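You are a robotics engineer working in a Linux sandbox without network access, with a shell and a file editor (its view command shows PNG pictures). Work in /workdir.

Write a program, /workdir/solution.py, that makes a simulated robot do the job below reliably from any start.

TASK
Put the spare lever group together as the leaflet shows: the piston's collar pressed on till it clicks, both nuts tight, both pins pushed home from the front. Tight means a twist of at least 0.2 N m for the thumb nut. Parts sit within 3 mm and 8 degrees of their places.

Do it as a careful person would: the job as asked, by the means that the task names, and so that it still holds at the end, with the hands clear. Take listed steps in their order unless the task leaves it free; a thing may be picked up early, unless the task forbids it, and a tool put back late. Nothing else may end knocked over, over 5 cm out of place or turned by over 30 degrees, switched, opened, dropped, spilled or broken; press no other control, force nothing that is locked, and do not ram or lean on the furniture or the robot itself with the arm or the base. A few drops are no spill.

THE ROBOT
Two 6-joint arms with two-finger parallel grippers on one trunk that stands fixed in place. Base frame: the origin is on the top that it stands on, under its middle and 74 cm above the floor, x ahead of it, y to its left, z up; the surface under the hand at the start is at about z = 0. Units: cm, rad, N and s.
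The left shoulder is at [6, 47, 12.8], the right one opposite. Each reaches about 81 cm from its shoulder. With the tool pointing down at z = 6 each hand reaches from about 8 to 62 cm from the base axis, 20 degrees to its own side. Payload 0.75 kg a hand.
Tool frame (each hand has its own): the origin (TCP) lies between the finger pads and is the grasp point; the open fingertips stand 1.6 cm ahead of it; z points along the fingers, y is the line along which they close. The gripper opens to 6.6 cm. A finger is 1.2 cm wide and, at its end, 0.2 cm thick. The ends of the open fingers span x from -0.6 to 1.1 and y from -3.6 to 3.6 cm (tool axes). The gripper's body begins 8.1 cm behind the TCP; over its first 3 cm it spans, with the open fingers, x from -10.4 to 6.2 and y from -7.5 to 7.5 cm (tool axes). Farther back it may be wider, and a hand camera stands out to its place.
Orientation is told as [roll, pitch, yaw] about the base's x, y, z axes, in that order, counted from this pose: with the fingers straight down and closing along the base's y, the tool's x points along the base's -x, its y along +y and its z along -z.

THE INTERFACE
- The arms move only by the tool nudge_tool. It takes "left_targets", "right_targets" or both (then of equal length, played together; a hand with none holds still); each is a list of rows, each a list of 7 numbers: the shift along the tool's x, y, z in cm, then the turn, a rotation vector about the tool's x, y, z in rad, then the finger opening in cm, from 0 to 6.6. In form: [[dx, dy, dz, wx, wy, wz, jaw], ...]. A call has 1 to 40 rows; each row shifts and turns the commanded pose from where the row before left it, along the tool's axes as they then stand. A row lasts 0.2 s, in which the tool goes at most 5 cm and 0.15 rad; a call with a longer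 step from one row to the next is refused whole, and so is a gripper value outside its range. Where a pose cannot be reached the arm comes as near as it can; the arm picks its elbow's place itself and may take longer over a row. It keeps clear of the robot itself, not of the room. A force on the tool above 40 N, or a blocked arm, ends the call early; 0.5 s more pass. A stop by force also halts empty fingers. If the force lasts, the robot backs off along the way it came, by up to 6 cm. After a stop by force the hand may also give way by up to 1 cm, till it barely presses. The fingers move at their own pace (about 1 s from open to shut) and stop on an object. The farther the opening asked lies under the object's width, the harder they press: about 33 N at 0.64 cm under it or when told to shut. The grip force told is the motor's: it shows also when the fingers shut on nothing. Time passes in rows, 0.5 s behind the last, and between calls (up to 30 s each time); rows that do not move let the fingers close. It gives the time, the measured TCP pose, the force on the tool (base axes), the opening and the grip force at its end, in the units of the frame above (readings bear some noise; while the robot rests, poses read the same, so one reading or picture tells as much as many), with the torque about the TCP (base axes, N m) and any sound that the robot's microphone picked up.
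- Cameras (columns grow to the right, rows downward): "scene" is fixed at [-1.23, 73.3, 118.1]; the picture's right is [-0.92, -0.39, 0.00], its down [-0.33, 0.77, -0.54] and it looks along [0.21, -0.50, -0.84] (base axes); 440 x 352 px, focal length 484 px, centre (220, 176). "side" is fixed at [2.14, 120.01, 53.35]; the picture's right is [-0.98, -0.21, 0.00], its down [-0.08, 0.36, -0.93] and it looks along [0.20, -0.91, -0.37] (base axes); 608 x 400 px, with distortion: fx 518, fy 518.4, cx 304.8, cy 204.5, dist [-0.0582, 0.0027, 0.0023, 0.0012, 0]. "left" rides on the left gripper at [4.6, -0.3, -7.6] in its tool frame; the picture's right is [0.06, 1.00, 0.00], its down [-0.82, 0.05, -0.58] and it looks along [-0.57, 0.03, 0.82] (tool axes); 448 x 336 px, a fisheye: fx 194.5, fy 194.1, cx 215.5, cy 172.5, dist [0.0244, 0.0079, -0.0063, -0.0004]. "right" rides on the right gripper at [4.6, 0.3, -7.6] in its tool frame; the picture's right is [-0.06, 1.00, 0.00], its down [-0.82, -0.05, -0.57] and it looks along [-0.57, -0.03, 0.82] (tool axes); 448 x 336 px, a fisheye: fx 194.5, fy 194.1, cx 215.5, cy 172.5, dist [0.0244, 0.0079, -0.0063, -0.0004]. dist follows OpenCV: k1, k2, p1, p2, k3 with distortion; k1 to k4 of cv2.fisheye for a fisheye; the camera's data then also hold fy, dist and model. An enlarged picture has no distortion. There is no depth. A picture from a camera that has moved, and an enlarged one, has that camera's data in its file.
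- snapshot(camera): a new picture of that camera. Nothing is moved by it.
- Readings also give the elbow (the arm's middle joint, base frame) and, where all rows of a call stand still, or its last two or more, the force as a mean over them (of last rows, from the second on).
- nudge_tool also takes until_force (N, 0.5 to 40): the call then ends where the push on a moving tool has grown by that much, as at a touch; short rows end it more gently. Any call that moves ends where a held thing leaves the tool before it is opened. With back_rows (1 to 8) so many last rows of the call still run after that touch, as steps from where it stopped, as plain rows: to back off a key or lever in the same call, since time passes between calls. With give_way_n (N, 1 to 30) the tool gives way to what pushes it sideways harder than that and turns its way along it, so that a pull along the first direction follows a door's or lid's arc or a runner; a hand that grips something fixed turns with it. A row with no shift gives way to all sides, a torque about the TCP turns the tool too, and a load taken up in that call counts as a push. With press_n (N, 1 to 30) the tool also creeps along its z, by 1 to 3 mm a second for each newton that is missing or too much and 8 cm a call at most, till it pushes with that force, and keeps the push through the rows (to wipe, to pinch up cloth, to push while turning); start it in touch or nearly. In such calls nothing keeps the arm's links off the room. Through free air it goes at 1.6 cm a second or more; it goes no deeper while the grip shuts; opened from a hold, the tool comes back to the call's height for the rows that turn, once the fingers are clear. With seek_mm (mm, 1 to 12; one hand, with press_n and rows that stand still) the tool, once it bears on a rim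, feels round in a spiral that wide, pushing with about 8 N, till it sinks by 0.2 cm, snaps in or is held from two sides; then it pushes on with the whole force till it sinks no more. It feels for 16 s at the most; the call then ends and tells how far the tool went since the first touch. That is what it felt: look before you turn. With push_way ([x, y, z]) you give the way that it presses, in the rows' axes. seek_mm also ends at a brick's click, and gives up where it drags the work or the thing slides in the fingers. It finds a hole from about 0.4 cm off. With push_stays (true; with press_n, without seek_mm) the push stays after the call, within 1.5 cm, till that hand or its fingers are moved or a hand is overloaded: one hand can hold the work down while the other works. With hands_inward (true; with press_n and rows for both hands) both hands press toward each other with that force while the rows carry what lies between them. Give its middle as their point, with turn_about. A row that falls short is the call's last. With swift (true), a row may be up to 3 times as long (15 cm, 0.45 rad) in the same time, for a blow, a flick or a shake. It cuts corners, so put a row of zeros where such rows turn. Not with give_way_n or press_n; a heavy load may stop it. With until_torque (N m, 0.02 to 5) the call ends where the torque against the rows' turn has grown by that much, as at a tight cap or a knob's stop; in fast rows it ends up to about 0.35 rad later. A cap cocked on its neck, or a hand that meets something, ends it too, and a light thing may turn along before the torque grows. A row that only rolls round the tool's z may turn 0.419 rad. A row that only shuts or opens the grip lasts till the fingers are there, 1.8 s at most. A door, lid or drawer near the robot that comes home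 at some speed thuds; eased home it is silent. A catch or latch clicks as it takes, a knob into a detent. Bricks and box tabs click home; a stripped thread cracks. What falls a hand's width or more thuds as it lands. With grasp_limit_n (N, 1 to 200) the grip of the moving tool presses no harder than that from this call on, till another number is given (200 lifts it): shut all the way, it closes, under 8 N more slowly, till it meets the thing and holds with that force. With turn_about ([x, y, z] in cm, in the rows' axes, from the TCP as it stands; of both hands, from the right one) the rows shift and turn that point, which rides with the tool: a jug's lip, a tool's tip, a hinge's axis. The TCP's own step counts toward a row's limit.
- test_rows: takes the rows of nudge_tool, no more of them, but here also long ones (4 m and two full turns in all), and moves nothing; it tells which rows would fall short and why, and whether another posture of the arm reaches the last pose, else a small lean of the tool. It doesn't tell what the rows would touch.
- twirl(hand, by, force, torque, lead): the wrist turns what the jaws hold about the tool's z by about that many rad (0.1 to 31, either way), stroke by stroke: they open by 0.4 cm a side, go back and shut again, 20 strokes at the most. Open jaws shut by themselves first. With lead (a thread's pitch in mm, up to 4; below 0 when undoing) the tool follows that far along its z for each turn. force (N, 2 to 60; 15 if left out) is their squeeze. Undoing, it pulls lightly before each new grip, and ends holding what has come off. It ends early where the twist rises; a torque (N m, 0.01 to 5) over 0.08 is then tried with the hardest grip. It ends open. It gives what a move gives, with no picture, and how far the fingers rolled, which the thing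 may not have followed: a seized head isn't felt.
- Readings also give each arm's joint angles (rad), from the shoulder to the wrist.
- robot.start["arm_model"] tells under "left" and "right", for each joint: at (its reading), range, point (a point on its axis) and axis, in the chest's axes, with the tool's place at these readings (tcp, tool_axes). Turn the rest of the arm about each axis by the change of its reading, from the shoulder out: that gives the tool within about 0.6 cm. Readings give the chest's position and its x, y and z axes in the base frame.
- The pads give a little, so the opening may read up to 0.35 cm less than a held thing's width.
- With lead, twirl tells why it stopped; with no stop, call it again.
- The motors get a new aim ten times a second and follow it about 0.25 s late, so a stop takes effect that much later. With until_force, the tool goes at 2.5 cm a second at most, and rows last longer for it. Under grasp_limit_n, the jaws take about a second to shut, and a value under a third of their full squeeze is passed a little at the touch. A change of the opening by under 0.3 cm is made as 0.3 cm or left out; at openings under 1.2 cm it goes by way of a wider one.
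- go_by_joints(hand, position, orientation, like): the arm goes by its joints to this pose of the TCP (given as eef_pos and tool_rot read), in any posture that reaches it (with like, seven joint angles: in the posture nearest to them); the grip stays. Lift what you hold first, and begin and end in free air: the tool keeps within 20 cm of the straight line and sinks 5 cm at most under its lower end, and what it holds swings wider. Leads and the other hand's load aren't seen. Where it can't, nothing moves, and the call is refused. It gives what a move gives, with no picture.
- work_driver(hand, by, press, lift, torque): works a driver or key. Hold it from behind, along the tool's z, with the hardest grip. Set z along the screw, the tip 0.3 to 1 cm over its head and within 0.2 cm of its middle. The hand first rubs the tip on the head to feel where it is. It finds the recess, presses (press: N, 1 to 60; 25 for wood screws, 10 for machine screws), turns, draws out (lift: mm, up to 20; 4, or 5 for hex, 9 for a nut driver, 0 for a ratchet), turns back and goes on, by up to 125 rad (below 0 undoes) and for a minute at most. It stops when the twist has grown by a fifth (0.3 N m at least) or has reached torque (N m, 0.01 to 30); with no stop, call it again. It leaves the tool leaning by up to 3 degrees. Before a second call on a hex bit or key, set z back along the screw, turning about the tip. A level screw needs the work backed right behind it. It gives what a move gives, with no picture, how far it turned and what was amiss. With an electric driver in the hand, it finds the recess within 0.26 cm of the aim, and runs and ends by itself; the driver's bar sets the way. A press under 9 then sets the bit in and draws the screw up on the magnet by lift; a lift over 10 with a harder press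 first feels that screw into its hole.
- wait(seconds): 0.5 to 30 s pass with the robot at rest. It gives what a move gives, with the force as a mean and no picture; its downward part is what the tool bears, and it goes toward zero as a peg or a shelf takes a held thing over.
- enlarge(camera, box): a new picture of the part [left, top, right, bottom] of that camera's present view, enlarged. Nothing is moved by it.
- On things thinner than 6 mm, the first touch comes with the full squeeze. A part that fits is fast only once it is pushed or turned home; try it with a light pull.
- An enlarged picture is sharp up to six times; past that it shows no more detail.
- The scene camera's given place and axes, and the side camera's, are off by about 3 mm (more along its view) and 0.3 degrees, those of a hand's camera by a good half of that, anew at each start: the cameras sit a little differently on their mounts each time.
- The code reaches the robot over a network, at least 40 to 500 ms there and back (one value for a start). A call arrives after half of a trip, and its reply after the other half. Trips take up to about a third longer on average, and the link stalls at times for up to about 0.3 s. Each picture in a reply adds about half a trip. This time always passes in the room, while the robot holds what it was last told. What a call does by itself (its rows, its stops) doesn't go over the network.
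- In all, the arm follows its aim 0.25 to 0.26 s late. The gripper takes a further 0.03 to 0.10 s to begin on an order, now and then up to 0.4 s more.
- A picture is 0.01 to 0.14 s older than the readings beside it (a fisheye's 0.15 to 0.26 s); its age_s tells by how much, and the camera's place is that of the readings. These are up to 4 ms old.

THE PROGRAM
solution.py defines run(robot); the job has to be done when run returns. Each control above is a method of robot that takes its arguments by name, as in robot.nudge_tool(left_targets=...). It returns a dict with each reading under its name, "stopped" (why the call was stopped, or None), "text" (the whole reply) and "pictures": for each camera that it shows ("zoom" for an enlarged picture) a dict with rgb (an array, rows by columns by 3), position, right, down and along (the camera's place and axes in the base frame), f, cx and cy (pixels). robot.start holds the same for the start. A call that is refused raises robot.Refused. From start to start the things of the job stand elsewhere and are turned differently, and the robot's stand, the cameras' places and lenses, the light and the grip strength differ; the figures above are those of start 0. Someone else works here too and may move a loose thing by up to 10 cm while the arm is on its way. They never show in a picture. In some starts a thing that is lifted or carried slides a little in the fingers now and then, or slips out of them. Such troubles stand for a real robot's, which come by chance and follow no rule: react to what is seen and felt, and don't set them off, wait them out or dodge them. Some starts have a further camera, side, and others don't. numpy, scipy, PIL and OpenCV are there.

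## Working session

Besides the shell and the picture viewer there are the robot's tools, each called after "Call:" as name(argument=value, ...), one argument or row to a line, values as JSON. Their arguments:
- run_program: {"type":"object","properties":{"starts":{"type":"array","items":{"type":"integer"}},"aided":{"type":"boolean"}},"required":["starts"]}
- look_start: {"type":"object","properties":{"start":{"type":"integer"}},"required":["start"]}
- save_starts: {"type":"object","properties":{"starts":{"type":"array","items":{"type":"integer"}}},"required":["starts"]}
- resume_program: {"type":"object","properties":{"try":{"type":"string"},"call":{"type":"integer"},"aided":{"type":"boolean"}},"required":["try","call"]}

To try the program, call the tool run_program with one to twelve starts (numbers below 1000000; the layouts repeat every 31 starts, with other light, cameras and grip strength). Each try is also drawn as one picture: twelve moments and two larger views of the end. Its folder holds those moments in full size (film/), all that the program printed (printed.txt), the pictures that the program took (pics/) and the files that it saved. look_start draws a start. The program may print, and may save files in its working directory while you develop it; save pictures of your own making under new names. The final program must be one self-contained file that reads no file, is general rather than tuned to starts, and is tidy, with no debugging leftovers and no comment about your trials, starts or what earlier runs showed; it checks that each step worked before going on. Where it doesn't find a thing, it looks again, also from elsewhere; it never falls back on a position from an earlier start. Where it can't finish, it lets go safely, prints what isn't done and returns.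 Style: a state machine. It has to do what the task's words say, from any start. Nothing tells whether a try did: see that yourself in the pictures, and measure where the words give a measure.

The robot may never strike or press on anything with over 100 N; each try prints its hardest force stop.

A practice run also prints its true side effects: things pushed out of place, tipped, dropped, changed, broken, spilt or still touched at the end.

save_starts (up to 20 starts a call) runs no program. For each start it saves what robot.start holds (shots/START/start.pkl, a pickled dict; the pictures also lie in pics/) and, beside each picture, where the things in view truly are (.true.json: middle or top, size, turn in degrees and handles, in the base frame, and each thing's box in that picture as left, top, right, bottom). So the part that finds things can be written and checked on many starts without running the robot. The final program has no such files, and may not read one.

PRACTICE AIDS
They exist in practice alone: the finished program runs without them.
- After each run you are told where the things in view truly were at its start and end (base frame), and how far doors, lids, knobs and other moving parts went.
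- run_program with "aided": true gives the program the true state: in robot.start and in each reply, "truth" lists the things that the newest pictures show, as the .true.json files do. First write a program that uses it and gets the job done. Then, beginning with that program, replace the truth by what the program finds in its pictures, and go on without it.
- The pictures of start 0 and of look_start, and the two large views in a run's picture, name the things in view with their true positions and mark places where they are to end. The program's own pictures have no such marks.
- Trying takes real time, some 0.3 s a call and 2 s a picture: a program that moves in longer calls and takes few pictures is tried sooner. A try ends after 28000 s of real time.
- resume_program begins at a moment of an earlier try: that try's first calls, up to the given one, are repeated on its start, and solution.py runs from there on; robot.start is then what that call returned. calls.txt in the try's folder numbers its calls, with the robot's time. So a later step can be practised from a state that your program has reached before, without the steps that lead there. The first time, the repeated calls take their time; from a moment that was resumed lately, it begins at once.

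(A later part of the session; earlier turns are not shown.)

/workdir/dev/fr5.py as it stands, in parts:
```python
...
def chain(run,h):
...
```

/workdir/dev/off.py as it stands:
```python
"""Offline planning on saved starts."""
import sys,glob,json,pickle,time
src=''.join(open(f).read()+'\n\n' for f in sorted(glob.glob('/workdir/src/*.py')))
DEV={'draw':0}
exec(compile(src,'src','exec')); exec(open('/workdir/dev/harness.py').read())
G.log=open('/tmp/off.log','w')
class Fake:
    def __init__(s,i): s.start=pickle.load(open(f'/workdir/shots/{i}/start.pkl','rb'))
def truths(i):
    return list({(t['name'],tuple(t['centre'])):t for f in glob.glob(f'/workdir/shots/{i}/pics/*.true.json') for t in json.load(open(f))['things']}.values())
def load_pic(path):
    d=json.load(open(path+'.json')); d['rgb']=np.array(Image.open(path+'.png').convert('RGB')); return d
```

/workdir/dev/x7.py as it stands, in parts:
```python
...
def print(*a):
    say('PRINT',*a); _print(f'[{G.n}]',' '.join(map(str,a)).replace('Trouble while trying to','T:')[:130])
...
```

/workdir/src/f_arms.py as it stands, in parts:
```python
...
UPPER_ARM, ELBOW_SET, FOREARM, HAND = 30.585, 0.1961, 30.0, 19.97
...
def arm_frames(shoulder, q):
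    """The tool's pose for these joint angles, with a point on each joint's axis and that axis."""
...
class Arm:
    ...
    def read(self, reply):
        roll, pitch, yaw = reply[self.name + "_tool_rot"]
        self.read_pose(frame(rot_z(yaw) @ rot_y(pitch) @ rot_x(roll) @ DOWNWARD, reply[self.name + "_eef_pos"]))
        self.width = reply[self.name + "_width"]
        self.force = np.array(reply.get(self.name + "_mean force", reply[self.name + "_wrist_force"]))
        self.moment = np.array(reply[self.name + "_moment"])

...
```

```bash
cd /workdir; cat src/h_moves.py src/h_views.py
```

```text
# ---------------------------------------------------------------- planning to move a part

RELAY_COST = 2.0


class Place:
    """Where a part is to rest: a pose on `holder`, or on the table if there is none.

    The part comes along `axis` from `back` cm away and is let go `drop` cm before it is there.
    `gates` are the distances on that way at which it meets an opening.
    """

    def __init__(self, holder, pose, back, drop=0.05, gates=(), axis=UP):
        self.holder, self.pose, self.back, self.drop, self.gates, self.axis = holder, pose, back, drop, gates, axis

    def way(self):
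        return self.holder.world()[:3, :3] @ self.axis if self.holder else self.axis

    def world(self, distance=0.0):
        return shift(*self.way() * distance) @ (self.holder.world() @ self.pose if self.holder else self.pose)


class Move:
    """An arm and a grip to bring a part to a place, with how the arm stands to take it."""

    def __init__(self, arm, grip, place, take, cost):
        self.arm, self.grip, self.place, self.take, self.cost = arm, grip, place, take, cost


def wide_for(grip):
    return min(grip.width + 1.4, JAW_MAX)


def loose_for(grip):
    return min(grip.width + 0.7, JAW_MAX)


def way_off(kind, pose, grip, berth):
    """The straight way by which a part is taken up; the open fingers come by it too."""
    if berth:
        return berth.way() * max(1.0, float((berth.world(berth.back) - pose)[:3, 3] @ berth.way()))
    ends = carry(pose @ grip.pose, PINCH)[2]
    return UP * max(1.0, carry(pose, kind.points)[:, 2].max() - ends + 0.7)


def stand_to_take(arm, kind, pose, grip, room, berth, limit):
    return best_stand(arm, pose, kind, grip, way_off(kind, pose, grip, berth), wide_for(grip), room, True, limit)


def stand_to_leave(arm, kind, place, grip, room, limit, slack=0.0):
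    back = place.way() * (place.back - place.drop)
    return best_stand(arm, place.world(place.drop), kind, grip, back, loose_for(grip), room, True, limit, slack)


def best_move(kind, pose, berth, place, rooms, shunned, limit=9.0):
    """The best way for one of the arms in `rooms` to bring a part from `pose` to its place; None if there is none.

    Grips like those of the `shunned` moves cost more.
    """
    best = None
    for grip, (arm, room) in itertools.product(sorted(grips_for(kind), key=lambda g: g.cost), rooms.items()):
        cost = grip.cost + sum(move.arm is arm and norm(gap(move.grip.pose, grip.pose)[3:]) < 0.2 for move in shunned)
        left = (best.cost if best else limit) - cost
        leave = left > 0 and stand_to_leave(arm, kind, place, grip, room, left)
        take = leave and stand_to_take(arm, kind, pose, grip, room, berth, left - leave.cost)
        if take:
            best = Move(arm, grip, place, take, cost + take.cost + leave.cost)
    return best


def free_spots(kind, room, toward):
    """Places on the table with room round them, the roomiest and nearest to `toward` first."""
    lying = LYING.get(kind, np.eye(4))
    yaws = np.arange(8) * math.pi / 4 if kind in (PIN, LEVER) else np.arange(4) * math.pi / 4 if kind.symmetry else [0.0]
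    above = Room([], table=False)
    above.back, above.size, above.clutter = room.back, room.size, room.clutter
    rated = []
    for x, y, yaw in itertools.product(np.arange(8, 48, 2.5), np.arange(-30, 31, 2.5), yaws):
        pose = flat(x, y, 0, yaw) @ lying
        free = above.distance(carry(pose, kind.points[::4]), 6.0).min()
        if free > 2.0:
            rated.append((0.08 * norm(pose[:2, 3] - toward) + 0.25 * (6.0 - free) ** 1.5, pose))
    return [Place(None, pose, 1.5) for _, pose in sorted(rated, key=lambda r: r[0])]


def first_move(thing, place, rooms, shunned):
    """The move that brings a thing to its place, or else to a spot on the table from which that can be done."""
    kind, pose = thing.kind, thing.world()
    best = best_move(kind, pose, thing.berth, place, rooms, shunned)
    cost = best.cost if best else math.inf
    if cost < 3.0:
        return best
    spots = free_spots(kind, next(iter(rooms.values())), np.array([18.0, 0.0]))
    tried = []
    for spot in spots:
        if len(tried) >= (4 if cost < math.inf else 24):
            break
        if all(norm(gap(spot.pose, other) * (1, 1, 1, 8, 8, 8)) > 6 for other in tried):
            tried.append(spot.pose)
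            first = best_move(kind, pose, thing.berth, spot, rooms, shunned, min(9.0, cost - RELAY_COST))
            second = first and best_move(kind, spot.pose, None, place, rooms, shunned, min(9.0, cost - RELAY_COST - first.cost))
            if second:
                best, cost = first, first.cost + second.cost + RELAY_COST
    return best


# ---------------------------------------------------------------- what stands out from the table

def grid(*ranges):
    return np.stack(np.meshgrid(*(np.arange(*r) for r in ranges), indexing="ij"), -1).astype(float)


WORK_AREA = grid((2, 56.1, 0.5), (-52, 52.1, 0.5), (0, 1)).reshape(-1, 3)
TALLEST = 19.5  # of the things on the table, but for boards and walls


def hues(rgb):
    """How green, how warm and how bright each pixel is."""
    r, g, b = np.log(cv2.GaussianBlur(rgb.astype(np.float32), (0, 0), 0.6) + 3).transpose(2, 0, 1)
    return np.dstack([g - (r + b) / 2, r - b, g])


class View:
    """A picture, with the pixels that show the bare table, dark things, and anything but the robot."""

    def __init__(self, picture, camera, robot_solids):
        self.picture, self.camera = picture, camera
        self.reading = camera.holder and camera.holder.reading.copy()
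        self.open = ~self.covered(robot_solids, 2)
        if camera.holder:
            tips = picture.project(carry(inv(camera.pose), [PINCH + (0, s * camera.holder.width / 2, 0) for s in (-1, 1)]))
            v, u = np.indices(self.open.shape)
            margin = 0.03 * picture.f[0]
            between = (u > tips[0, 0] + margin) & (u < tips[1, 0] - margin) & (v < picture.centre[1] + 0.5 * picture.f[0])
            self.open &= between | (v < tips[:, 1].min() - margin)
        hue = hues(picture.rgb)
        if camera.table_hue is None:
            seen = self.sample(hue, WORK_AREA[::7])[self.sample(self.open, WORK_AREA[::7])]
            near = (seen[:, 0] > 0.07) & (seen[:, 0] < 0.25) & (seen[:, 1] < 0.8)
            for _ in range(3):
                camera.table_hue = np.median(seen[near], 0) if near.any() else None
                near = near.any() and (np.abs(seen - camera.table_hue) < (0.05, 0.12, 0.6)).all(1)
        off = hue - (9.0 if camera.table_hue is None else camera.table_hue)
        unlike = (off[..., 0] / 0.06) ** 2 + (off[..., 1] / 0.16) ** 2
        like = ((unlike < 0.5) & (np.abs(off[..., 2]) < 0.7)).astype(np.float32)
        shade = cv2.GaussianBlur(off[..., 2].astype(np.float32) * like, (0, 0), 9) / (cv2.GaussianBlur(like, (0, 0), 9) + 0.01)
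        lighter = off[..., 2] - shade
        self.table = unlike + (lighter / 0.42) ** 2 < 1
        self.dark = ~self.table & (lighter < -0.1) & (off[..., 1] < 0.3 + 0.3 * lighter ** 2)

    def pose(self):
        """Where the camera was, by what is known now."""
        arm = self.camera.holder
        return arm.pose_at(self.reading + arm.offsets) @ self.camera.pose if arm else self.camera.pose

    def sample(self, image, points):
        """The image's values at points of the base frame; zero for those outside the picture."""
        local = carry(inv(self.pose()), points)
        uv = self.picture.project(local)
        inside = self.picture.shows(uv, 1) & (local[..., 2] > 1)
        u, v = np.moveaxis(np.round(uv * inside[..., None]).astype(int), -1, 0)
        return image[v, u] * inside.reshape(inside.shape + (1,) * (image.ndim - 2))

    def covered(self, solids, margin):
        """The pixels that these solids cover."""
        image, back = np.zeros(self.picture.rgb.shape[:2], np.uint8), inv(self.pose())
        for solid in solids:
            points = carry(back, solid_skin(solid, 3.0))
            uv = self.picture.project(points[points[:, 2] > 0.2 * np.linalg.norm(points, axis=1)])
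            if len(uv) > 2:
                cv2.fillConvexPoly(image, cv2.convexHull(np.round(uv).astype(np.int32)), 1)
        return cv2.dilate(image, np.ones((2 * margin + 1,) * 2)) > 0

    def marks(self, kind):
        """The pixels that may show a part of this kind."""
        if kind in (SEAL, NUT):
            return self.dark
        return ~self.table & ~self.dark if kind is SPACER else ~self.table

    def lacks(self, thing):
        """Whether the bare table shows where a thing is believed to stand."""
        points = thing.points()
        seen = self.sample(self.open, points)
        bare = self.sample(cv2.erode(self.table.astype(np.uint8), np.ones((3, 3))) > 0, points)
        return seen.mean() > 0.5 and bare[seen].mean() > (0.15 if thing.kind in (HEAD, BOARD) else 0.5)

    def likely_poses(self, kind, rest, spots, taken, count):
        """Poses at which a thing in its pose of `rest` is all marked, with little that is marked round its foot."""
        marks, usable = self.marks(kind), self.open & ~taken
        play = max(1, round(0.3 * self.picture.f[0] / max(self.pose()[2, 3], 40.0)))
        wide = cv2.dilate(marks.astype(np.uint8), np.ones((2 * play + 1,) * 2)) > 0
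        body = carry(rest, kind.points)
        inner = body[np.random.default_rng(0).permutation(len(body))[:60]]
        foot = body[body[:, 2] < body[:, 2].min() + 1.3] * (1, 1, 0)
        ways = np.array([rot_z(a)[:, 0] for a in np.arange(24) * math.pi / 12])
        rim = np.array([foot[r > r.max() - 0.02].mean(0) for r in ways @ foot.T]) + ways
        upright = rest[2, 2] > 0.99
        span = 0.0 if upright and kind.symmetry != 1 and kind is not COVER else math.pi * (1 if kind is COVER else 2)
        spots = spots[::1 if kind.radius < 10 else 3]
        spots = spots[self.sample(wide & usable, spots + inner[np.argmin(np.linalg.norm(inner, axis=1))])]
        eye, rated = self.pose()[:3, 3], []
        for yaw in np.arange(0, span + 0.01, 1.1 / min(kind.radius, 11.0)):
            R, here = rot_z(yaw).T, spots
            for point in inner[:12] @ R:
                here = here[~self.sample(self.open & ~wide, here + point)]
            here = here[self.sample(usable, here[:, None] + inner[:12] @ R).mean(1) > 0.6]
            sight = eye - here
            facing = -(sight @ (ways @ R).T) * body[:, 2].max() < sight[:, 2:]
            bare = (self.sample(usable & ~marks, here[:, None] + rim @ R) & facing).sum(1) / facing.sum(1)
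            here, bare = here[bare > 0.35], bare[bare > 0.35]
            seen = self.sample(usable, here[:, None] + inner @ R)
            filled = (self.sample(wide, here[:, None] + inner @ R) & seen).sum(1) / (seen.sum(1) + 0.5)
            score = filled ** 4 * bare
            rated += [(score[i], flat(*here[i], yaw) @ rest) for i in np.argsort(-score)[:20 if span else 400]]
        picked = []
        for score, pose in sorted(rated, key=lambda r: -r[0]):
            if len(picked) < count and score > 0.3 and all(
                    np.linalg.norm(carry(pose, inner) - carry(other, inner), axis=1).mean() > max(2.2, 0.4 * kind.radius)
                    for other in picked):
                picked.append(pose)
        return picked

    def overlap(self, kind, pose, others):
        """How well the marked pixels at and round a thing match its outline, from 0 to 1."""
        eye, body = self.pose()[:3, 3], carry(pose, kind.points)
        shadow = eye + (body - eye) * eye[2] / np.maximum(eye[2] - body[:, 2:], 5.0)
        pitch = max(0.15, np.ptp(shadow, axis=0).max() / 90)
        spots = grid(*((low - 1.5, high + 1.5, pitch) for low, high in zip(shadow.min(0)[:2], shadow.max(0))), (0, 1))[:, :, 0]
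        local = carry(inv(pose), spots.reshape(-1, 3))
        inside = np.any([s.hides(carry(inv(pose), eye), local, 1.01) for s in kind.body], 0).reshape(spots.shape[:2])
        near = (ndimage.distance_transform_edt(~inside) * pitch < 1.3) & self.sample(self.open & ~others, spots)
        marked = self.sample(self.marks(kind), spots) & near
        return (inside & marked).sum() / max((inside & near | marked).sum(), 1)


class Unsurveyed:
    """Before the table has been seen, something tall may stand anywhere on it."""

    @staticmethod
    def distance(points):
        return outside(points[:, 2] - TALLEST, 14.0 - points[:, 0])


class Clutter:
    """The things that are no part of the job, as the space that no view shows to be empty."""

    LOW, HIGH = np.array([4.0, -66.0, 0.0]), np.array([74.0, 66.0, 29.0])

    def __init__(self, views, known):
        cells = grid(*zip(self.LOW, self.HIGH))
        empty = np.zeros(cells.shape[:3], bool)
        for view in views:
            bare = ndimage.distance_transform_edt(view.table & view.open) / view.picture.f[0]
            empty |= view.sample(bare, cells) * np.linalg.norm(cells - view.pose()[:3, 3], axis=-1) > 0.6
        foreign = sum(view.sample(~view.table & view.open & ~view.covered(known, 3), cells[:, :, 0]) * 1 for view in views)
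        apart = Room(known, table=False).distance(cells[:, :, 0].reshape(-1, 3)).reshape(foreign.shape) > 2.0
        foot = ndimage.binary_opening(~empty[:, :, 0] & (foreign >= 2) & apart, np.ones((2, 2)))
        standing = foot[:, :, None] & (np.cumsum(empty, 2) == 0)
        walls = ndimage.maximum_filter(ndimage.uniform_filter(foot * 1.0, 19, mode="nearest") > 0.88, 25)
        towers = ndimage.binary_opening(standing[:, :, 9] & ~walls, np.ones((4, 4)))
        overhang = (ndimage.distance_transform_edt(~towers) < 5.5) & towers.any() & apart
        hanging = ndimage.binary_opening(~empty & overhang[:, :, None] & (cells[..., 2] > 8), np.ones((2, 2, 2)))
        self.solid = standing & walls[:, :, None] | (standing | hanging) & (cells[..., 2] <= TALLEST)
        self.field = ndimage.distance_transform_edt(~self.solid) - 0.5

    def distance(self, points):
        inside = np.clip(points, self.LOW, self.HIGH - 1)
        near = ndimage.map_coordinates(self.field, (inside - self.LOW).T, order=1)
        return np.maximum(near, np.hypot(np.maximum(near, 0), np.linalg.norm(points - inside, axis=1)) - 0.01)
```

```bash
cd /workdir; cat src/c_parts.py src/e_belief.py; cat dev/x7.py
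```

```text
# ---------------------------------------------------------------- solids, for keeping clear

def block(x0, x1, y0, y1, z0, z1, corner=0.0, hole=0.0, at=np.eye(4)):
    """A solid: its pose, and its half sizes, corner radius and the radius of a hole along its z."""
    middle = shift((x0 + x1) / 2, (y0 + y1) / 2, (z0 + z1) / 2)
    return at @ middle, np.array([(x1 - x0) / 2, (y1 - y0) / 2, (z1 - z0) / 2, corner, hole])


def column(r, z0, z1, hole=0.0, at=np.eye(4)):
    return block(-r, r, -r, r, z0, z1, r, hole, at)


def posed(pose, solids):
    return [(pose @ at, size) for at, size in solids]


def skin(corners, spacing):
    """Points on the sides of a solid given by two matching loops of corners, and on its ends."""
    low, high = (np.array(c, float) for c in corners)
    levels = np.linspace(0, 1, int(math.ceil(np.linalg.norm(high - low, axis=1).max() / spacing)) + 1)
    points = []
    for t in levels:
        ring = low + (high - low) * t
        for a, b in zip(ring, np.roll(ring, -1, 0)):
            points.append(np.linspace(a, b, int(math.ceil(norm(b - a) / spacing + 1e-6)), endpoint=False))
    for ring in (low, high):
        n = int(math.ceil(max(norm(ring[1] - ring[0]), norm(ring[2] - ring[1])) / spacing)) + 1
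        points += [np.linspace(a, b, n)[1:-1] for a, b in
                   zip(np.linspace(ring[0], ring[1], n)[1:-1], np.linspace(ring[3], ring[2], n)[1:-1])]
    return np.vstack(points)


def solid_skin(solid, spacing):
    at, (x, y, z, corner, hole) = solid
    points = skin([[(a, b, h) for a, b in outline(-x, x, -y, y)] for h in (-z, z)], spacing)
    core = np.clip(points[:, :2], [corner - x, corner - y], [x - corner, y - corner])
    off = points[:, :2] - core
    points[:, :2] = core + off * np.minimum(1, corner / (np.linalg.norm(off, axis=1, keepdims=True) + 1e-9))
    return carry(at, points[np.hypot(points[:, 0], points[:, 1]) >= hole])


class Room:
    """Solids, the table and other clutter, with the distance from points to the nearest of them."""

    def __init__(self, solids, clutter=None, table=True):
        self.back = np.array([inv(at)[:3] for at, _ in solids]).reshape(-1, 3, 4)
        self.size = np.array([size for _, size in solids]).reshape(-1, 5)
        self.clutter, self.table = clutter, table

    def distance(self, points, within=6.0):
        nearest = np.minimum(points[:, 2], within) if self.table else np.full(len(points), within)
        if self.clutter:
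            nearest = np.minimum(nearest, self.clutter.distance(points))
        middle = (points.min(0) + points.max(0)) / 2
        span = norm(points.max(0) - middle) + within
        near = np.linalg.norm(np.maximum(np.abs(self.back @ np.r_[middle, 1]) - self.size[:, :3], 0), axis=1) < span
        if near.any():
            local = np.abs(self.back[near, :, :3] @ points.T + self.back[near, :, 3:])
            x, y, z, corner, hole = self.size[near].T[:, :, None]
            across = outside(local[:, 0] - x + corner, local[:, 1] - y + corner) - corner
            across = np.where(hole > 0, np.maximum(across, hole - np.hypot(local[:, 0], local[:, 1])), across)
            nearest = np.minimum(nearest, outside(across, local[:, 2] - z).min(0))
        return nearest


def outside(a, b):
    """The signed distance to the quadrant in which a and b are both below zero."""
    return np.hypot(np.maximum(a, 0), np.maximum(b, 0)) + np.minimum(np.maximum(a, b), 0)


# ---------------------------------------------------------------- the parts, each in its own frame

class Kind:
    """A kind of part: the shapes that show, the solids to keep clear of, and its symmetry about z (0: round)."""

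    def __init__(self, name, body, solids, symmetry):
        self.name, self.body, self.solids, self.symmetry = name, body, solids, symmetry
        self.points = np.vstack([solid_skin(s, 0.9) for s in solids])
        self.low, self.high = self.points.min(0), self.points.max(0)
        self.middle = (self.low + self.high) / 2
        self.radius = float(np.linalg.norm(self.points - self.middle, axis=1).max())


ALONG_X, ALONG_Y = frame(rot_y(math.pi / 2)), frame(rot_x(-math.pi / 2))
FRONT = np.array([0.0, -1.0, 0.0])  # the side of the head's label, and of the pins' heads on the board
POST_X, STUD_Y, STUD_TOP, PIVOT_Z, ROD_TOP = -4.8, 4.6, 11.52, 14.8, 15.8


def tongue(x, hole_z):
    """The flat end with a cross hole that the post and the piston rod have."""
    flats = outline(x - 0.68, x + 0.68, -0.4, 0.4)
    return [prism(flats, hole_z - 0.8, hole_z + 0.68, holes=[((x, 0, hole_z), (0, 1, 0), 0.435)], tag="tongue"),
            prism(flats, hole_z + 0.68, hole_z + 1, top=outline(x - 0.5, x + 0.5, -0.22, 0.22), draw="ts", tag="tongue"),
            bore(0.343, 0.08, -0.4, 0.4, shift(x, 0, hole_z) @ ALONG_Y, tag="tongue")]


def ring(inner, outer, c, squash=0.0):
    """A ring with chamfers, squashed along its y by a share of its width."""
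    return [Lathe([(inner, c), (inner, 0.8 - c), (inner + c, 0.8), (outer - c, 0.8), (outer, 0.8 - c), (outer, c),
                   (outer - c, 0), (inner + c, 0), (inner, c)], np.diag([1, 1 - squash, 1, 1]),
                  walls=(4,), mute=(6, 7, 8))]


def seal_body(width=4.8):
    return ring(1.45, 2.4, 0.08, max(0.0, 1 - (width + 0.05) / 4.8))


def cheek(y0, y1):
    pivots = (0.0, POST_X)
    return [prism(outline(-6.0, 2.6, -0.8, 0.8, 0.27, 2), y0, y1, ALONG_Y,
                  holes=[((x, 0, 0), (0, 0, 1), 0.435) for x in pivots]),
            *(bore(0.344, 0.08, y0, y1, shift(x) @ ALONG_Y) for x in pivots)]


HEAD = Kind(
    "group head",
    [box(-6.56, 14.58, -5.35, 5.35, 0, 1.2),
     box(4.8, 10.86, -4.31, -2.9, 1.1, 1.22, draw="t", tag="label"),
     Lathe([(3.9, 1.2), (3.9, 2.24), (3.4, 2.74), (3.4, 8.12)], mute=(0, 2, 3), walls=()),
     prism(outline(-3.5, 3.5, -5.8, 5.8, 1.58), 8.12, 9.12, holes=[((0, 0, 0), (0, 0, 1), 2.865)]),
     Lathe([(2.855, 9.12), (2.745, 9.01), (2.745, 3.0)], mute=(2,), walls=()),
     *(Lathe([(0.38, 9.12), (0.38, STUD_TOP - 0.08), (0.3, STUD_TOP), (0, STUD_TOP)], shift(0, y))
       for y in (STUD_Y, -STUD_Y)),
     Lathe([(0.795, 1.2), (0.795, 14.0), (0, 14.0)], shift(POST_X), mute=(0,)),
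     *tongue(POST_X, PIVOT_Z),
     box(11.55, 13.51, -1.27, 1.27, 1.2, 13.58)],
    [block(-6.56, 14.58, -5.35, 5.35, 0, 1.2), column(3.9, 1.2, 8.12, 2.745),
     block(-3.5, 3.5, -5.8, 5.8, 8.12, 9.12, 1.58, 2.745),
     column(0.38, 9.12, STUD_TOP, at=shift(0, STUD_Y)), column(0.38, 9.12, STUD_TOP, at=shift(0, -STUD_Y)),
     column(0.8, 1.2, 14.0, at=shift(POST_X)), block(POST_X - 0.68, POST_X + 0.68, -0.4, 0.4, 14.0, ROD_TOP),
     block(11.55, 13.51, -1.27, 1.27, 1.2, 13.58)], 1)
BOARD_BLOCKS = [(-11.5, 11.5, -13, 13, 0, 0.8), (1, 10, 0, 2.03, 0.8, 4.82), (-9.52, -2.56, 7.34, 10.71, 0.8, 3.03),
                (6, 8.48, 7.34, 10.71, 0.8, 2.75), (-10, -3.05, -0.37, 0.37, 0.8, 1.8), (-10, -3.05, -5.37, -4.63, 0.8, 1.8)]
BOARD = Kind("parts board", [box(*b) for b in BOARD_BLOCKS], [block(*b) for b in BOARD_BLOCKS], 1)
LINER = Kind(
    "liner",
    [Lathe([(2.42, 0), (2.42, 6.27), (2.55, 6.4), (3.0, 6.4), (3.0, 6.1), (2.715, 6.1), (2.715, 0.15), (2.565, 0),
            (2.42, 0)], walls=(3, 5), mute=(7, 8))],
    [column(2.715, 0, 6.1, 2.42), column(3.0, 6.1, 6.4, 2.42)], 0)
PISTON = Kind(
    "piston",
    [Lathe([(0, 0), (2.35, 0), (2.35, 0.78), (1.39, 0.78), (1.39, 2.98), (1.19, 3.18), (0.795, 3.18)], tag="foot"),
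     Lathe([(0.795, 3.18), (0.795, 10.93), (0.725, 11.0), (0, 11.0)], mute=(0,), tag="rod"),
     *tongue(0, 11.8)],
    [column(2.35, 0, 0.8), column(1.39, 0.8, 3.2), column(0.8, 3.2, 11.0), block(-0.68, 0.68, -0.4, 0.4, 11.0, 12.8)], 2)
SEAL = Kind("seal", seal_body(), [column(2.4, 0, 0.8, 1.45)], 0)
SPACER = Kind("spacer ring", ring(1.43, 2.3, 0.087), [column(2.3, 0, 0.8, 1.43)], 0)
COLLAR = Kind(
    "collar",
    [Lathe([(0.828, 0), (0.828, 1.6), (1.25, 1.6), (1.35, 1.5), (1.35, 0.4), (2.2, 0.4), (2.2, 0), (0.828, 0)],
           walls=(3, 5), mute=(7,))],
    [column(2.2, 0, 0.4, 0.83), column(1.35, 0.4, 1.6, 0.83)], 0)
COVER_HOLES = [(0, 0.845), (STUD_Y, 0.454), (-STUD_Y, 0.454)]
COVER = Kind(
    "cover",
    [prism(outline(-2.9, 2.9, -5.8, 5.8, 1.39), 0, 1, holes=[((0, y, 0), (0, 0, 1), r + 0.125) for y, r in COVER_HOLES]),
     *(bore(r, 0.115, 0, 1, shift(0, y)) for y, r in COVER_HOLES)],
    [block(-2.9, 2.9, -5.8, 5.8, 0, 1, 1.39, 0.845)], 2)
NUT = Kind("thumb nut", [Lathe([(0, 0), (1.28, 0), (1.28, 1.5), (1.2, 1.6), (0, 1.6)], mute=(2,))],
           [column(1.3, 0, 1.6)], 0)
LEVER = Kind(
    "lever",
    [*cheek(0.44, 0.84), *cheek(-0.84, -0.44), box(-4.08, -3.52, -0.44, 0.44, -0.8, 0.8),
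     box(0.73, 2.6, -0.44, 0.44, -0.8, 0.8), Lathe([(0.48, 2.6), (0.48, 8.02)], ALONG_X),
     Lathe([(0, 8.02), (0.77, 8.02), (1.08, 9.19), (1.08, 16.02), (0.68, 16.84), (0, 16.84)], ALONG_X, mute=(2, 3))],
    [block(-6.0, 2.6, -0.84, 0.84, -0.8, 0.8), column(0.48, 2.6, 8.02, at=ALONG_X),
     column(1.1, 8.02, 16.84, at=ALONG_X)], 1)
PIN = Kind(
    "pin",
    [Lathe([(0, -1.6), (0.61, -1.6), (0.69, -1.52), (0.69, 0), (0.3, 0)], mute=(2,), tag="head"),
     Lathe([(0.3, 0), (0.3, 2.2), (0.12, 2.5), (0, 2.5)], mute=(0, 1), tag="shaft")],
    [column(0.69, -1.6, 0), column(0.3, 0, 2.5)], 0)

# Where the board keeps its parts.
ON_BOARD = [(COVER, shift(-6.54, -2.49, 1.8)), (LEVER, shift(-5.35, 9.03, 3.9)),
            (PIN, shift(2.97, -0.05, 3.37) @ ALONG_Y), (PIN, shift(8.0, -0.05, 3.37) @ ALONG_Y)]
BOARD_TOP = 0.8


# ---------------------------------------------------------------- the hand, in the tool's frame

JAW_MAX = 6.6
PINCH = np.array([0.385, 0.0, 1.575])  # between the ends of the fingertips
FINGER_LOOPS = [[(x, y, z) for x, y in outline(*span)] for z, span in (
    (1.575, (-0.117, 0.888, -0.008, 0.15)), (-3.5, (-1.95, 1.82, 0.51, 2.62)), (-5.0, (-2.6, 2.4, 0.65, 2.8)),
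    (-7.8, (-2.0, 2.0, 0.75, 2.8)))]
PALM = [block(-2.4, 2.4, -7.5, 7.5, -10.1, -7.7), block(2.4, 6.2, -1.4, 1.4, -9.8, -7.0),
        block(-11.0, -2.4, -2.3, 2.3, -14.5, -8.1), block(-3.2, 3.2, -3.5, 3.5, -22.0, -10.1)]
FINGER_SKIN = np.vstack([skin(FINGER_LOOPS[i:i + 2], spacing) for i, spacing in enumerate((0.5, 0.9, 1.2))])
PALM_SKIN = np.vstack([solid_skin(s, 1.6) for s in PALM])


def finger_points(width):
    side = FINGER_SKIN + (0, width / 2, 0)
    return np.vstack([side, side * (1, -1, 1)])


def finger_body(width):
    """The fingers as the hand's camera sees them."""
    body = []
    for sign in (1, -1):
        tip, root = ([(x, sign * (y + width / 2), z) for x, y, z in ring] for ring in FINGER_LOOPS[:2])
        half = [np.add(a, b) / 2 for a, b in zip(tip, root)]
        body.append(Hull(tip + root, [(tip[2], tip[3]), (tip[0], half[0]), (tip[2], half[2])]))
    return body


# ---------------------------------------------------------------- what is believed about poses

def spread(across, up, tilt, turn):
    """A pose's covariance from the standard deviations of its shifts and turns."""
    return np.diag([across, across, up, tilt, tilt, turn]) ** 2


def lever_to(point, origin):
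    """Takes a shift and a turn about `origin` to the shift of `point` and that turn."""
    A = np.eye(6)
    A[:3, 3:] = -skew(point - origin)
    return A


def in_axes(R):
    return np.kron(np.eye(2), R)


class Belief:
    """One Kalman filter over the arms' joint offsets, the cameras' mounts and the poses of the things."""

    def __init__(self):
        self.members, self.cov = [], np.zeros((0, 0))

    def enrol(self, member):
        self.members.append(member)
        self.cov = np.pad(self.cov, (0, 6))
        return slice(len(self.cov) - 6, len(self.cov))

    def restart(self, member, cov):
        self.cov[member.slot] = self.cov[:, member.slot] = 0
        self.loosen(member, cov)

    def loosen(self, member, cov):
        self.cov[member.slot, member.slot] += cov

    def expect(self, camera, thing, size):
        """The thing's pose in the camera's axes, the covariance of that, and its slopes by the filter's state."""
        C, M = camera.world(), thing.world()
        slopes = in_axes(C[:3, :3].T) @ (thing.slopes(M[:3, 3]) - camera.slopes(M[:3, 3]))
        guess = inv(C) @ M
        wobble = lever_to(guess[:3, 3], np.zeros(3))
        noise = wobble @ spread(0.015, 0.015, 0.001, 0.001) @ wobble.T + np.diag([0.02] * 3 + [0.025 / size] * 3) ** 2
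        return guess, slopes @ self.cov @ slopes.T + noise, slopes

    def learn(self, expected, fit):
        """Take in a fit that was made with the expected pose and its covariance as the prior."""
        guess, cov, slopes = expected
        gain = self.cov @ slopes.T
        step = gain @ np.linalg.solve(cov, gap(guess, fit.pose))
        self.cov -= gain @ np.linalg.solve(np.eye(6) + fit.info @ cov, fit.info) @ gain.T
        self.cov = (self.cov + self.cov.T) / 2
        for member in self.members:
            member.correct(step[member.slot])


class Node:
    """Something with an uncertain pose in its holder's frame, or in the base frame if it has no holder."""

    def __init__(self, belief, pose, cov, holder=None):
        self.belief, self.slot = belief, belief.enrol(self)
        self.put(pose, cov, holder)

    def put(self, pose, cov, holder=None):
        self.pose, self.holder = pose, holder
        self.belief.restart(self, cov)

    def world(self):
        return self.holder.world() @ self.pose if self.holder else self.pose

    def slopes(self, point):
        """How a point that rides on this node shifts and turns for a step of the filter's state."""
        slopes = self.holder.slopes(point) if self.holder else np.zeros((6, len(self.belief.cov)))
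        axes = self.holder.world()[:3, :3] if self.holder else EYE
        slopes[:, self.slot] += lever_to(point, self.world()[:3, 3]) @ in_axes(axes)
        return slopes

    def correct(self, step):
        self.pose = nudged(self.pose, step)


class Thing(Node):
    """A part, lost until it is put somewhere; `berth` is the place that it has to be drawn out of, if any."""

    def __init__(self, belief, kind):
        super().__init__(belief, np.eye(4), np.zeros((6, 6)))
        self.kind, self.found, self.haunts, self.taken_from = kind, False, [], None

    def put(self, pose, cov, holder=None, berth=None):
        super().put(pose, cov, holder)
        self.found, self.berth = True, berth

    def whereabouts(self):
        return self.pose, self.holder, self.berth

    def lose(self, haunts=None):
        """The thing has to be looked for, first at its `haunts` or else where it was."""
        self.found, self.haunts = False, haunts or [self.whereabouts()]

    @property
    def lost(self):
        return not self.found or isinstance(self.holder, Thing) and self.holder.lost

    def body(self):
        return seal_body(self.holder.width) if self.kind is SEAL and isinstance(self.holder, Arm) else self.kind.body

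    def points(self):
        return carry(self.world(), self.kind.points)

    def middle(self):
        return carry(self.world(), self.kind.middle)

    def solids(self):
        return posed(self.world(), self.kind.solids)


class Camera(Node):
    """A camera, fixed or on a hand; `lens` is its picture from the start."""

    def __init__(self, belief, name, data, arm=None):
        self.name, self.lens, self.table_hue = name, Picture(data), None
        self.told = inv(arm.world()) @ self.lens.pose if arm else self.lens.pose
        super().__init__(belief, self.told, spread(0.17, 0.17, 0.003, 0.003) if arm else spread(0.4, 0.5, 0.006, 0.006), arm)


_print=print
def print(*a):
    say('PRINT',*a); _print(f'[{G.n}]',' '.join(map(str,a)).replace('Trouble while trying to','T:')[:130])
def state_traced(name):
    f=getattr(Job,name)
    @functools.wraps(f)
    def g(self):
        if name=='choose' and DEV.get('ck',1):
            k=sum(s.done for s in self.steps)
            if k!=getattr(G,'k',-1) and not self.cell.missing():
                G.k=k; self.state=self.choose; checkpoint(self,f'{k:02d}')
                if k>=DEV.get('stop',99): return None
        if name!='choose': say('STATE',name,'|',self.step.text,f'| real {time.time()-G.t0:.0f} cpu {time.process_time():.0f}')
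        try: r=f(self)
        except Trouble: say(''.join(traceback.format_exc().splitlines(True)[-12:])); raise
        if name=='fetch': say('PLAN',self.move.arm.name,f'cost {self.move.cost:.2f} grip {self.move.grip.cost:.2f}','home' if self.move.place is self.step.place else 'RELAY')
        return r
    setattr(Job,name,g)
for n in ('survey','choose','search','fetch','fit','check','fasten','recover','finish'): state_traced(n)
TRIES_A_STEP=DEV.get('tries',TRIES_A_STEP)
def run(robot):
    tap=Tap(robot)
    try:
        if DEV.get('from_'):
            job=restore(DEV['from_'],tap); job.cell.robot=tap; G.last=robot.start; G.k=sum(s.done for s in job.steps)
        else: job=Job(tap)
        job.run()
    except Exception:
        say(traceback.format_exc()); _print(traceback.format_exc()[-600:])
    finish()
```

```bash
cd /workdir; cat dev/lq.sh dev/lg.sh; cat dev/fr5.py; for r in 045_start12 045_start3 045_start8 045_start17 045_start26 045_start13 045_start4; do echo == $r; grep -a PRINT runs/$r/log.txt | cut -c1-150 | head -20; done
```

```text
#!/bin/bash
# lq.sh run from to [width]: the log between two call numbers, quiet
/workdir/dev/lg.sh $1 $2 $3 ${4:-170} | grep -v "ease(\|park(\|travel(\|approach(\|check_table\|^[0-9 .]*-> \|shove(\|check_load\|retreat(" | sed 's/^ *\([0-9]*\) [0-9.]* /\1 /; s/\. nudge //; s/ M \[[^]]*\]//; s/{.grasp_limit_n.: \([0-9.]*\)}/g\1/'
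#!/bin/bash
# lg.sh run from to [width]: the log between two call numbers, without tracebacks
awk -v a=$2 -v b=$3 '$1 ~ /^[0-9]+$/ && $1>=a && $1<=b' /workdir/runs/$1/log.txt | grep -v 'File "\|Traceback' | sed 's/ band \[.*//; s/ cpu [0-9.]*$//; s/  */ /g; s/\[ /[/g; s/ \]/]/g' | cut -c1-${4:-190}
exec(open('/workdir/dev/off.py').read())
def chain(run,h):
    C=pickle.load(open(f'/workdir/runs/{run}/calls.pkl','rb')); sh=np.array([6,47 if h=='left' else -47,12.8]); out=[]; M=None; qp=None
    def pose(p):
        roll,pitch,yaw=p[h+'_tool_rot']; return frame(rot_z(yaw)@rot_y(pitch)@rot_x(roll)@DOWNWARD,p[h+'_eef_pos'])
    seg=0; tp=0
    for n,name,k,r in C:
        if name!='nudge_tool': continue
        q=np.array(r[h+'_joint angles'])[[0,1,3,4,5,6]]
        if M is None: M=pose(r); qp=q; aimp=arm_angles(sh,M); continue
        if h+'_targets' in k:
            path=[]
            for row in k[h+'_targets']: M=M@frame(rot(row[3:6]),row[:3]); path.append(arm_angles(sh,M))
            if r['stopped']: M=pose(r); seg+=1; qp=q; continue
            aim=path[-1]; rd=arm_angles(sh,pose(r))
            out.append(dict(n=n,seg=seg,aim=aim,q=rd,dq=q-qp,daim=aim-aimp,path=np.array(path),w=r[h+'_finger_force'],F=r[h+'_wrist_force'],t=r['t'])); aimp=aim
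        qp=q
    return out
if __name__=='__main__':
    import matplotlib; matplotlib.use('Agg'); import matplotlib.pyplot as plt
    runs=sys.argv[1:]; fig,ax=plt.subplots(2*2,len(runs),figsize=(4*len(runs),11))
    for c,run in enumerate(runs):
        for a,h in enumerate(('left','right')):
            D=[d for d in chain(run,h) if d['seg']==0]
            for j in (1,2):
                A=ax[2*a+j-1,c]
                for d in D:
                    q=d['q']; w=UPPER_ARM*math.sin(q[1]+ELBOW_SET)+FOREARM*math.sin(q[1]+q[2]); x=w if j==1 else FOREARM*math.sin(q[1]+q[2])
                    if abs(d['dq'][j])>0.004 and len(d['path'])<12: A.plot(w,math.degrees(q[j]-d['aim'][j]),'.',color='r' if d['dq'][j]>0 else 'b',ms=3)
                A.set_title(f'{run} {h} q{j}',fontsize=9); A.set_ylim(-3,3); A.grid()
    plt.tight_layout(); plt.savefig('/tmp/m.png',dpi=70)
== 045_start12
 301  377.1  PRINT Trouble while trying to put the collar on: the collar is not where it was
 888 1400.5  PRINT Trouble while trying to push a pin home: the lever is not where it was
 902 1412.2  PRINT Trouble while trying to push a pin home: the lever is not where it was
 904 1416.2  PRINT Trouble while trying to push a pin home: no place to set the pin down
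 916 1426.7  PRINT Trouble while trying to push a pin home: the lever is not where it was
 918 1430.7  PRINT Trouble while trying to push a pin home: no place to set the pin down
 919 1435.5  PRINT Trouble while trying to push a pin home: no place to set the pin down
 919 1435.5  PRINT Not done: push a pin home; push a pin home
== 045_start3
  98  122.0  PRINT Trouble while trying to put the liner in: the left arm stopped in row 7 (left hand): the held thing left the tool; the commanded po
 489  756.5  PRINT The thumb nut is not in its place; taking it again.
 841 1462.7  PRINT Trouble while trying to push a pin home: the pin does not go in
 878 1515.5  PRINT Trouble while trying to push a pin home: the fingers met something beside the pin
 894 1534.7  PRINT Trouble while trying to push a pin home: the fingers met something beside the pin
 910 1555.4  PRINT Trouble while trying to push a pin home: the fingers met something beside the pin
 972 1667.5  PRINT Trouble while trying to push a pin home: the lever is not where it was
 975 1676.2  PRINT Trouble while trying to push a pin home: not in its place: lever
 978 1679.6  PRINT Trouble while trying to push a pin home: not in its place: lever
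 978 1679.6  PRINT Not done: push a pin home
== 045_start8
  89  101.7  PRINT Trouble while trying to put the liner in: the liner is not where it was
 583  968.0  PRINT Trouble while trying to tighten a thumb nut: the fingers met something beside the thumb nut
 765 1296.7  PRINT The pin is not in its place; taking it again.
 790 1335.4  PRINT Trouble while trying to push a pin home: the lever is not where it was
 794 1346.1  PRINT Trouble while trying to push a pin home: not in its place: lever
 837 1412.6  PRINT The pin is not in its place; taking it again.
 948 1587.9  PRINT The lever group is put together.
== 045_start17
 495  830.9  PRINT Trouble while trying to start a thumb nut: the thumb nut does not start on its stud
 504  844.0  PRINT Trouble while trying to start a thumb nut: the right arm stopped in row 2 (right hand): the force on the tool passed its limit at 4
 875 1713.6  PRINT The pin is not in its place; taking it again.
 962 1866.7  PRINT The lever group is put together.
== 045_start26
 169  272.5  PRINT Trouble while trying to put the first seal on: the seal is not where it was
 438  743.5  PRINT The cover is not in its place; taking it again.
 951 1841.1  PRINT The lever group is put together.
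== 045_start13
 173  243.1  PRINT Trouble while trying to put the first seal on: the seal cannot be brought to its place in this grip
 175  247.1  PRINT Trouble while trying to put the first seal on: the seal cannot be brought to its place in this grip
 280  426.0  PRINT Trouble while trying to put the second seal on: the left arm stopped in row 18 (left hand): the held thing left the tool; the comma
 364  548.9  PRINT Trouble while trying to press the collar till it clicks: no way for a hand to the collar
 364  548.9  PRINT Trouble while trying to press the collar till it clicks: no way for a hand to the collar
 364  548.9  PRINT Trouble while trying to press the collar till it clicks: no way for a hand to the collar
 364  548.9  PRINT Trouble while trying to press the collar till it clicks: no way for a hand to the collar
 366  557.4  PRINT Not done: press the collar till it clicks; put the cover on; start a thumb nut; run a thumb nut down; start a thumb nut; run a thum
== 045_start4
 838 1374.4  PRINT The lever group is put together.
```

```bash
cd /workdir; cat dev/tr.py | head -120; cat dev/build.py
```

```text
"""python3 dev/tr.py run name [from] : the truth of a thing over the calls"""
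import sys,pickle,glob
C=pickle.load(open(glob.glob(f'/workdir/runs/{sys.argv[1]}*/calls.pkl')[0],'rb')); last=None
for n,name,k,r in C:
    if len(sys.argv)>3 and n<int(sys.argv[3]): continue
    t=r.get('truth'); t=t.get('things',[]) if isinstance(t,dict) else t or []
    s=[(x['centre'],x['yaw'],x['tilt']) for x in t if sys.argv[2] in x['name']]
    if s and s!=last: print(n,name,r.get('t'),s); last=s
"""python3 dev/build.py [experiment.py] [KEY=value ...]: builds solution.py; with no arguments the clean one."""
import sys,glob
src=''.join(open(f).read().rstrip('\n')+'\n\n\n' for f in sorted(glob.glob('/workdir/src/*.py'))).rstrip('\n')+'\n'
args=sys.argv[1:]
if args:
    opts={a.split('=')[0]:eval(a.split('=',1)[1]) for a in args if '=' in a}
    src+='\nDEV = '+repr(opts)+'\n'+open('/workdir/dev/harness.py').read()
    for a in args:
        if a.endswith('.py'): src+='\n'+open('/workdir/dev/'+a).read()
open('/workdir/solution.py','w').write(src)
compile(src,'solution.py','exec'); print(len(src.splitlines()),'lines')
```

```bash
cd /workdir; cat > dev/fr6.py <<'E'
exec(open('/workdir/dev/fr5.py').read().split("if __name__")[0])
import glob
rows=[]
for run in sorted(glob.glob('/workdir/runs/04[45]_*')):
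    run=run.split('/')[-1]
    for h in ('left','right'):
        try: D=chain(run,h)
        except Exception as e: print(run,e); continue
        for a,b in zip(D,D[1:]):
            if a['seg']!=b['seg']: continue
            for j in range(6):
                if abs(a['dq'][j])>0.003 and abs(b['dq'][j])>0.003 and len(b['path'])<9 and len(a['path'])<14:
                    # last direction of the aim within each call
                    def last(d):
                        p=d['path'][:,j]; s=np.diff(p); s=s[np.abs(s)>1e-4]
                        return np.sign(s[-1]) if len(s) else np.sign(d['daim'][j])
                    sa,sb=np.sign(a['dq'][j]),np.sign(b['dq'][j])
                    if last(a)!=sa or last(b)!=sb: continue
                    q=b['q']; w=UPPER_ARM*math.sin(q[1]+ELBOW_SET)+FOREARM*math.sin(q[1]+q[2])
                    tip=arm_frames(np.zeros(3),q)[0][:3,3]
                    e=(b['q']-b['aim'])[j]-(a['q']-a['aim'])[j]
                    rows.append((run,h,j,sa,sb,math.degrees(e),w,math.hypot(*tip[:2]),q[1],q[2],b['w'],b['n'],FOREARM*math.sin(q[1]+q[2])))
pickle.dump(rows,open('/tmp/fr6.pkl','wb'))
for j in range(6):
    print('joint',j)
    for lo,hi in ((0,25),(25,33),(33,40),(40,46),(46,52),(52,56),(56,70)):
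        R=[r for r in rows if r[2]==j and lo<=r[6]<hi]
        up=[-r[5]/2 for r in R if r[3]<0<r[4]]; dn=[r[5]/2 for r in R if r[3]>0>r[4]]; same=[r[5] for r in R if r[3]==r[4]]
        f=lambda v: f'{np.median(v):5.2f} ±{np.std(v):.2f} ({len(v):3d})' if len(v)>2 else ' '*17
        print(f'  wrist {lo}-{hi}: to+ {f(up)} to- {f(dn)} same {f(same)}')
E
python3 dev/fr6.py
```

```text
joint 0
  wrist 0-25: to+  0.14 ±0.09 ( 21) to-  0.03 ±0.07 ( 10) same  0.02 ±0.25 ( 56)
  wrist 25-33: to+  0.08 ±0.06 (  7) to-  0.09 ±0.02 (  3) same  0.05 ±0.13 ( 41)
  wrist 33-40: to+                   to-                   same  0.13 ±0.12 ( 12)
  wrist 40-46: to+                   to-  0.08 ±0.07 (  8) same -0.09 ±0.07 (  5)
  wrist 46-52: to+  0.14 ±0.07 (  5) to-  0.16 ±0.13 (  7) same -0.02 ±0.15 ( 48)
  wrist 52-56: to+                   to-                   same  0.02 ±0.10 ( 12)
  wrist 56-70: to+                   to-                   same                  
joint 1
  wrist 0-25: to+  0.64 ±0.11 ( 33) to-  0.68 ±0.09 (  8) same  0.03 ±0.44 (106)
  wrist 25-33: to+  0.75 ±0.13 ( 17) to-  0.85 ±0.10 (  3) same  0.03 ±0.18 ( 59)
  wrist 33-40: to+  0.90 ±0.14 (  7) to-  0.95 ±0.07 (  5) same  0.02 ±0.14 (110)
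  wrist 40-46: to+  1.14 ±0.22 ( 13) to-  1.10 ±0.05 (  5) same  0.02 ±0.16 (156)
  wrist 46-52: to+  1.09 ±0.27 ( 34) to-  1.06 ±0.23 ( 44) same -0.00 ±0.22 (404)
  wrist 52-56: to+  1.21 ±0.31 (  8) to-  1.18 ±0.22 ( 10) same  0.03 ±0.30 ( 47)
  wrist 56-70: to+                   to-                   same                  
joint 2
  wrist 0-25: to+                   to-  0.44 ±0.09 ( 15) same -0.03 ±0.24 (102)
  wrist 25-33: to+                   to-  0.38 ±0.07 ( 10) same -0.02 ±0.22 ( 57)
  wrist 33-40: to+  0.36 ±0.14 (  9) to-  0.36 ±0.12 (  3) same -0.05 ±0.19 (115)
  wrist 40-46: to+  0.37 ±0.19 ( 27) to-  0.44 ±0.14 ( 12) same  0.00 ±0.26 (291)
  wrist 46-52: to+  0.36 ±0.24 (203) to-  0.28 ±0.22 ( 70) same  0.00 ±0.34 (1283)
  wrist 52-56: to+  0.51 ±0.33 ( 13) to-  0.48 ±0.22 ( 15) same -0.07 ±0.42 ( 67)
  wrist 56-70: to+                   to-                   same                  
joint 3
  wrist 0-25: to+  0.09 ±0.15 ( 13) to-  0.11 ±0.09 ( 19) same -0.07 ±0.42 ( 59)
  wrist 25-33: to+  0.22 ±0.18 (  6) to-  0.09 ±0.09 ( 15) same  0.07 ±0.24 ( 52)
  wrist 33-40: to+  0.05 ±0.12 (  8) to-  0.01 ±0.14 (  6) same -0.01 ±0.15 ( 23)
  wrist 40-46: to+  0.08 ±0.10 ( 14) to-  0.01 ±0.11 ( 11) same  0.03 ±0.32 ( 23)
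  wrist 46-52: to+  0.10 ±0.14 ( 25) to-  0.10 ±0.10 ( 27) same  0.04 ±0.20 ( 52)
  wrist 52-56: to+  0.08 ±0.22 ( 19) to-  0.12 ±0.13 ( 13) same -0.04 ±0.23 ( 23)
  wrist 56-70: to+                   to-                   same                  
joint 4
  wrist 0-25: to+  0.17 ±0.35 ( 15) to-  0.15 ±0.17 ( 20) same  0.01 ±0.42 (128)
  wrist 25-33: to+  0.06 ±0.12 ( 10) to-  0.16 ±0.11 ( 14) same  0.02 ±0.22 ( 82)
  wrist 33-40: to+  0.04 ±0.14 ( 11) to-  0.03 ±0.11 ( 12) same  0.04 ±0.20 (145)
  wrist 40-46: to+  0.06 ±0.13 ( 22) to-  0.12 ±0.15 ( 35) same  0.01 ±0.29 (317)
  wrist 46-52: to+  0.02 ±0.14 (120) to-  0.11 ±0.17 (214) same -0.01 ±0.31 (1381)
  wrist 52-56: to+  0.02 ±0.18 ( 19) to-  0.06 ±0.23 ( 14) same -0.03 ±0.33 ( 64)
  wrist 56-70: to+                   to-                   same                  
joint 5
  wrist 0-25: to+  0.10 ±0.22 ( 15) to-  0.04 ±0.23 ( 17) same  0.06 ±0.57 ( 62)
  wrist 25-33: to+ -0.06 ±0.12 (  7) to-  0.15 ±0.19 ( 12) same  0.03 ±0.29 ( 45)
  wrist 33-40: to+  0.02 ±0.16 (  5) to-  0.23 ±0.16 (  5) same -0.07 ±0.24 ( 26)
  wrist 40-46: to+  0.02 ±0.12 ( 11) to-  0.14 ±0.08 ( 10) same -0.07 ±0.31 ( 39)
  wrist 46-52: to+  0.09 ±0.15 ( 41) to-  0.05 ±0.14 ( 32) same  0.03 ±0.26 (108)
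  wrist 52-56: to+  0.05 ±0.13 ( 15) to-  0.18 ±0.15 (  9) same -0.08 ±0.24 ( 32)
  wrist 56-70: to+                   to-                   same                  
```

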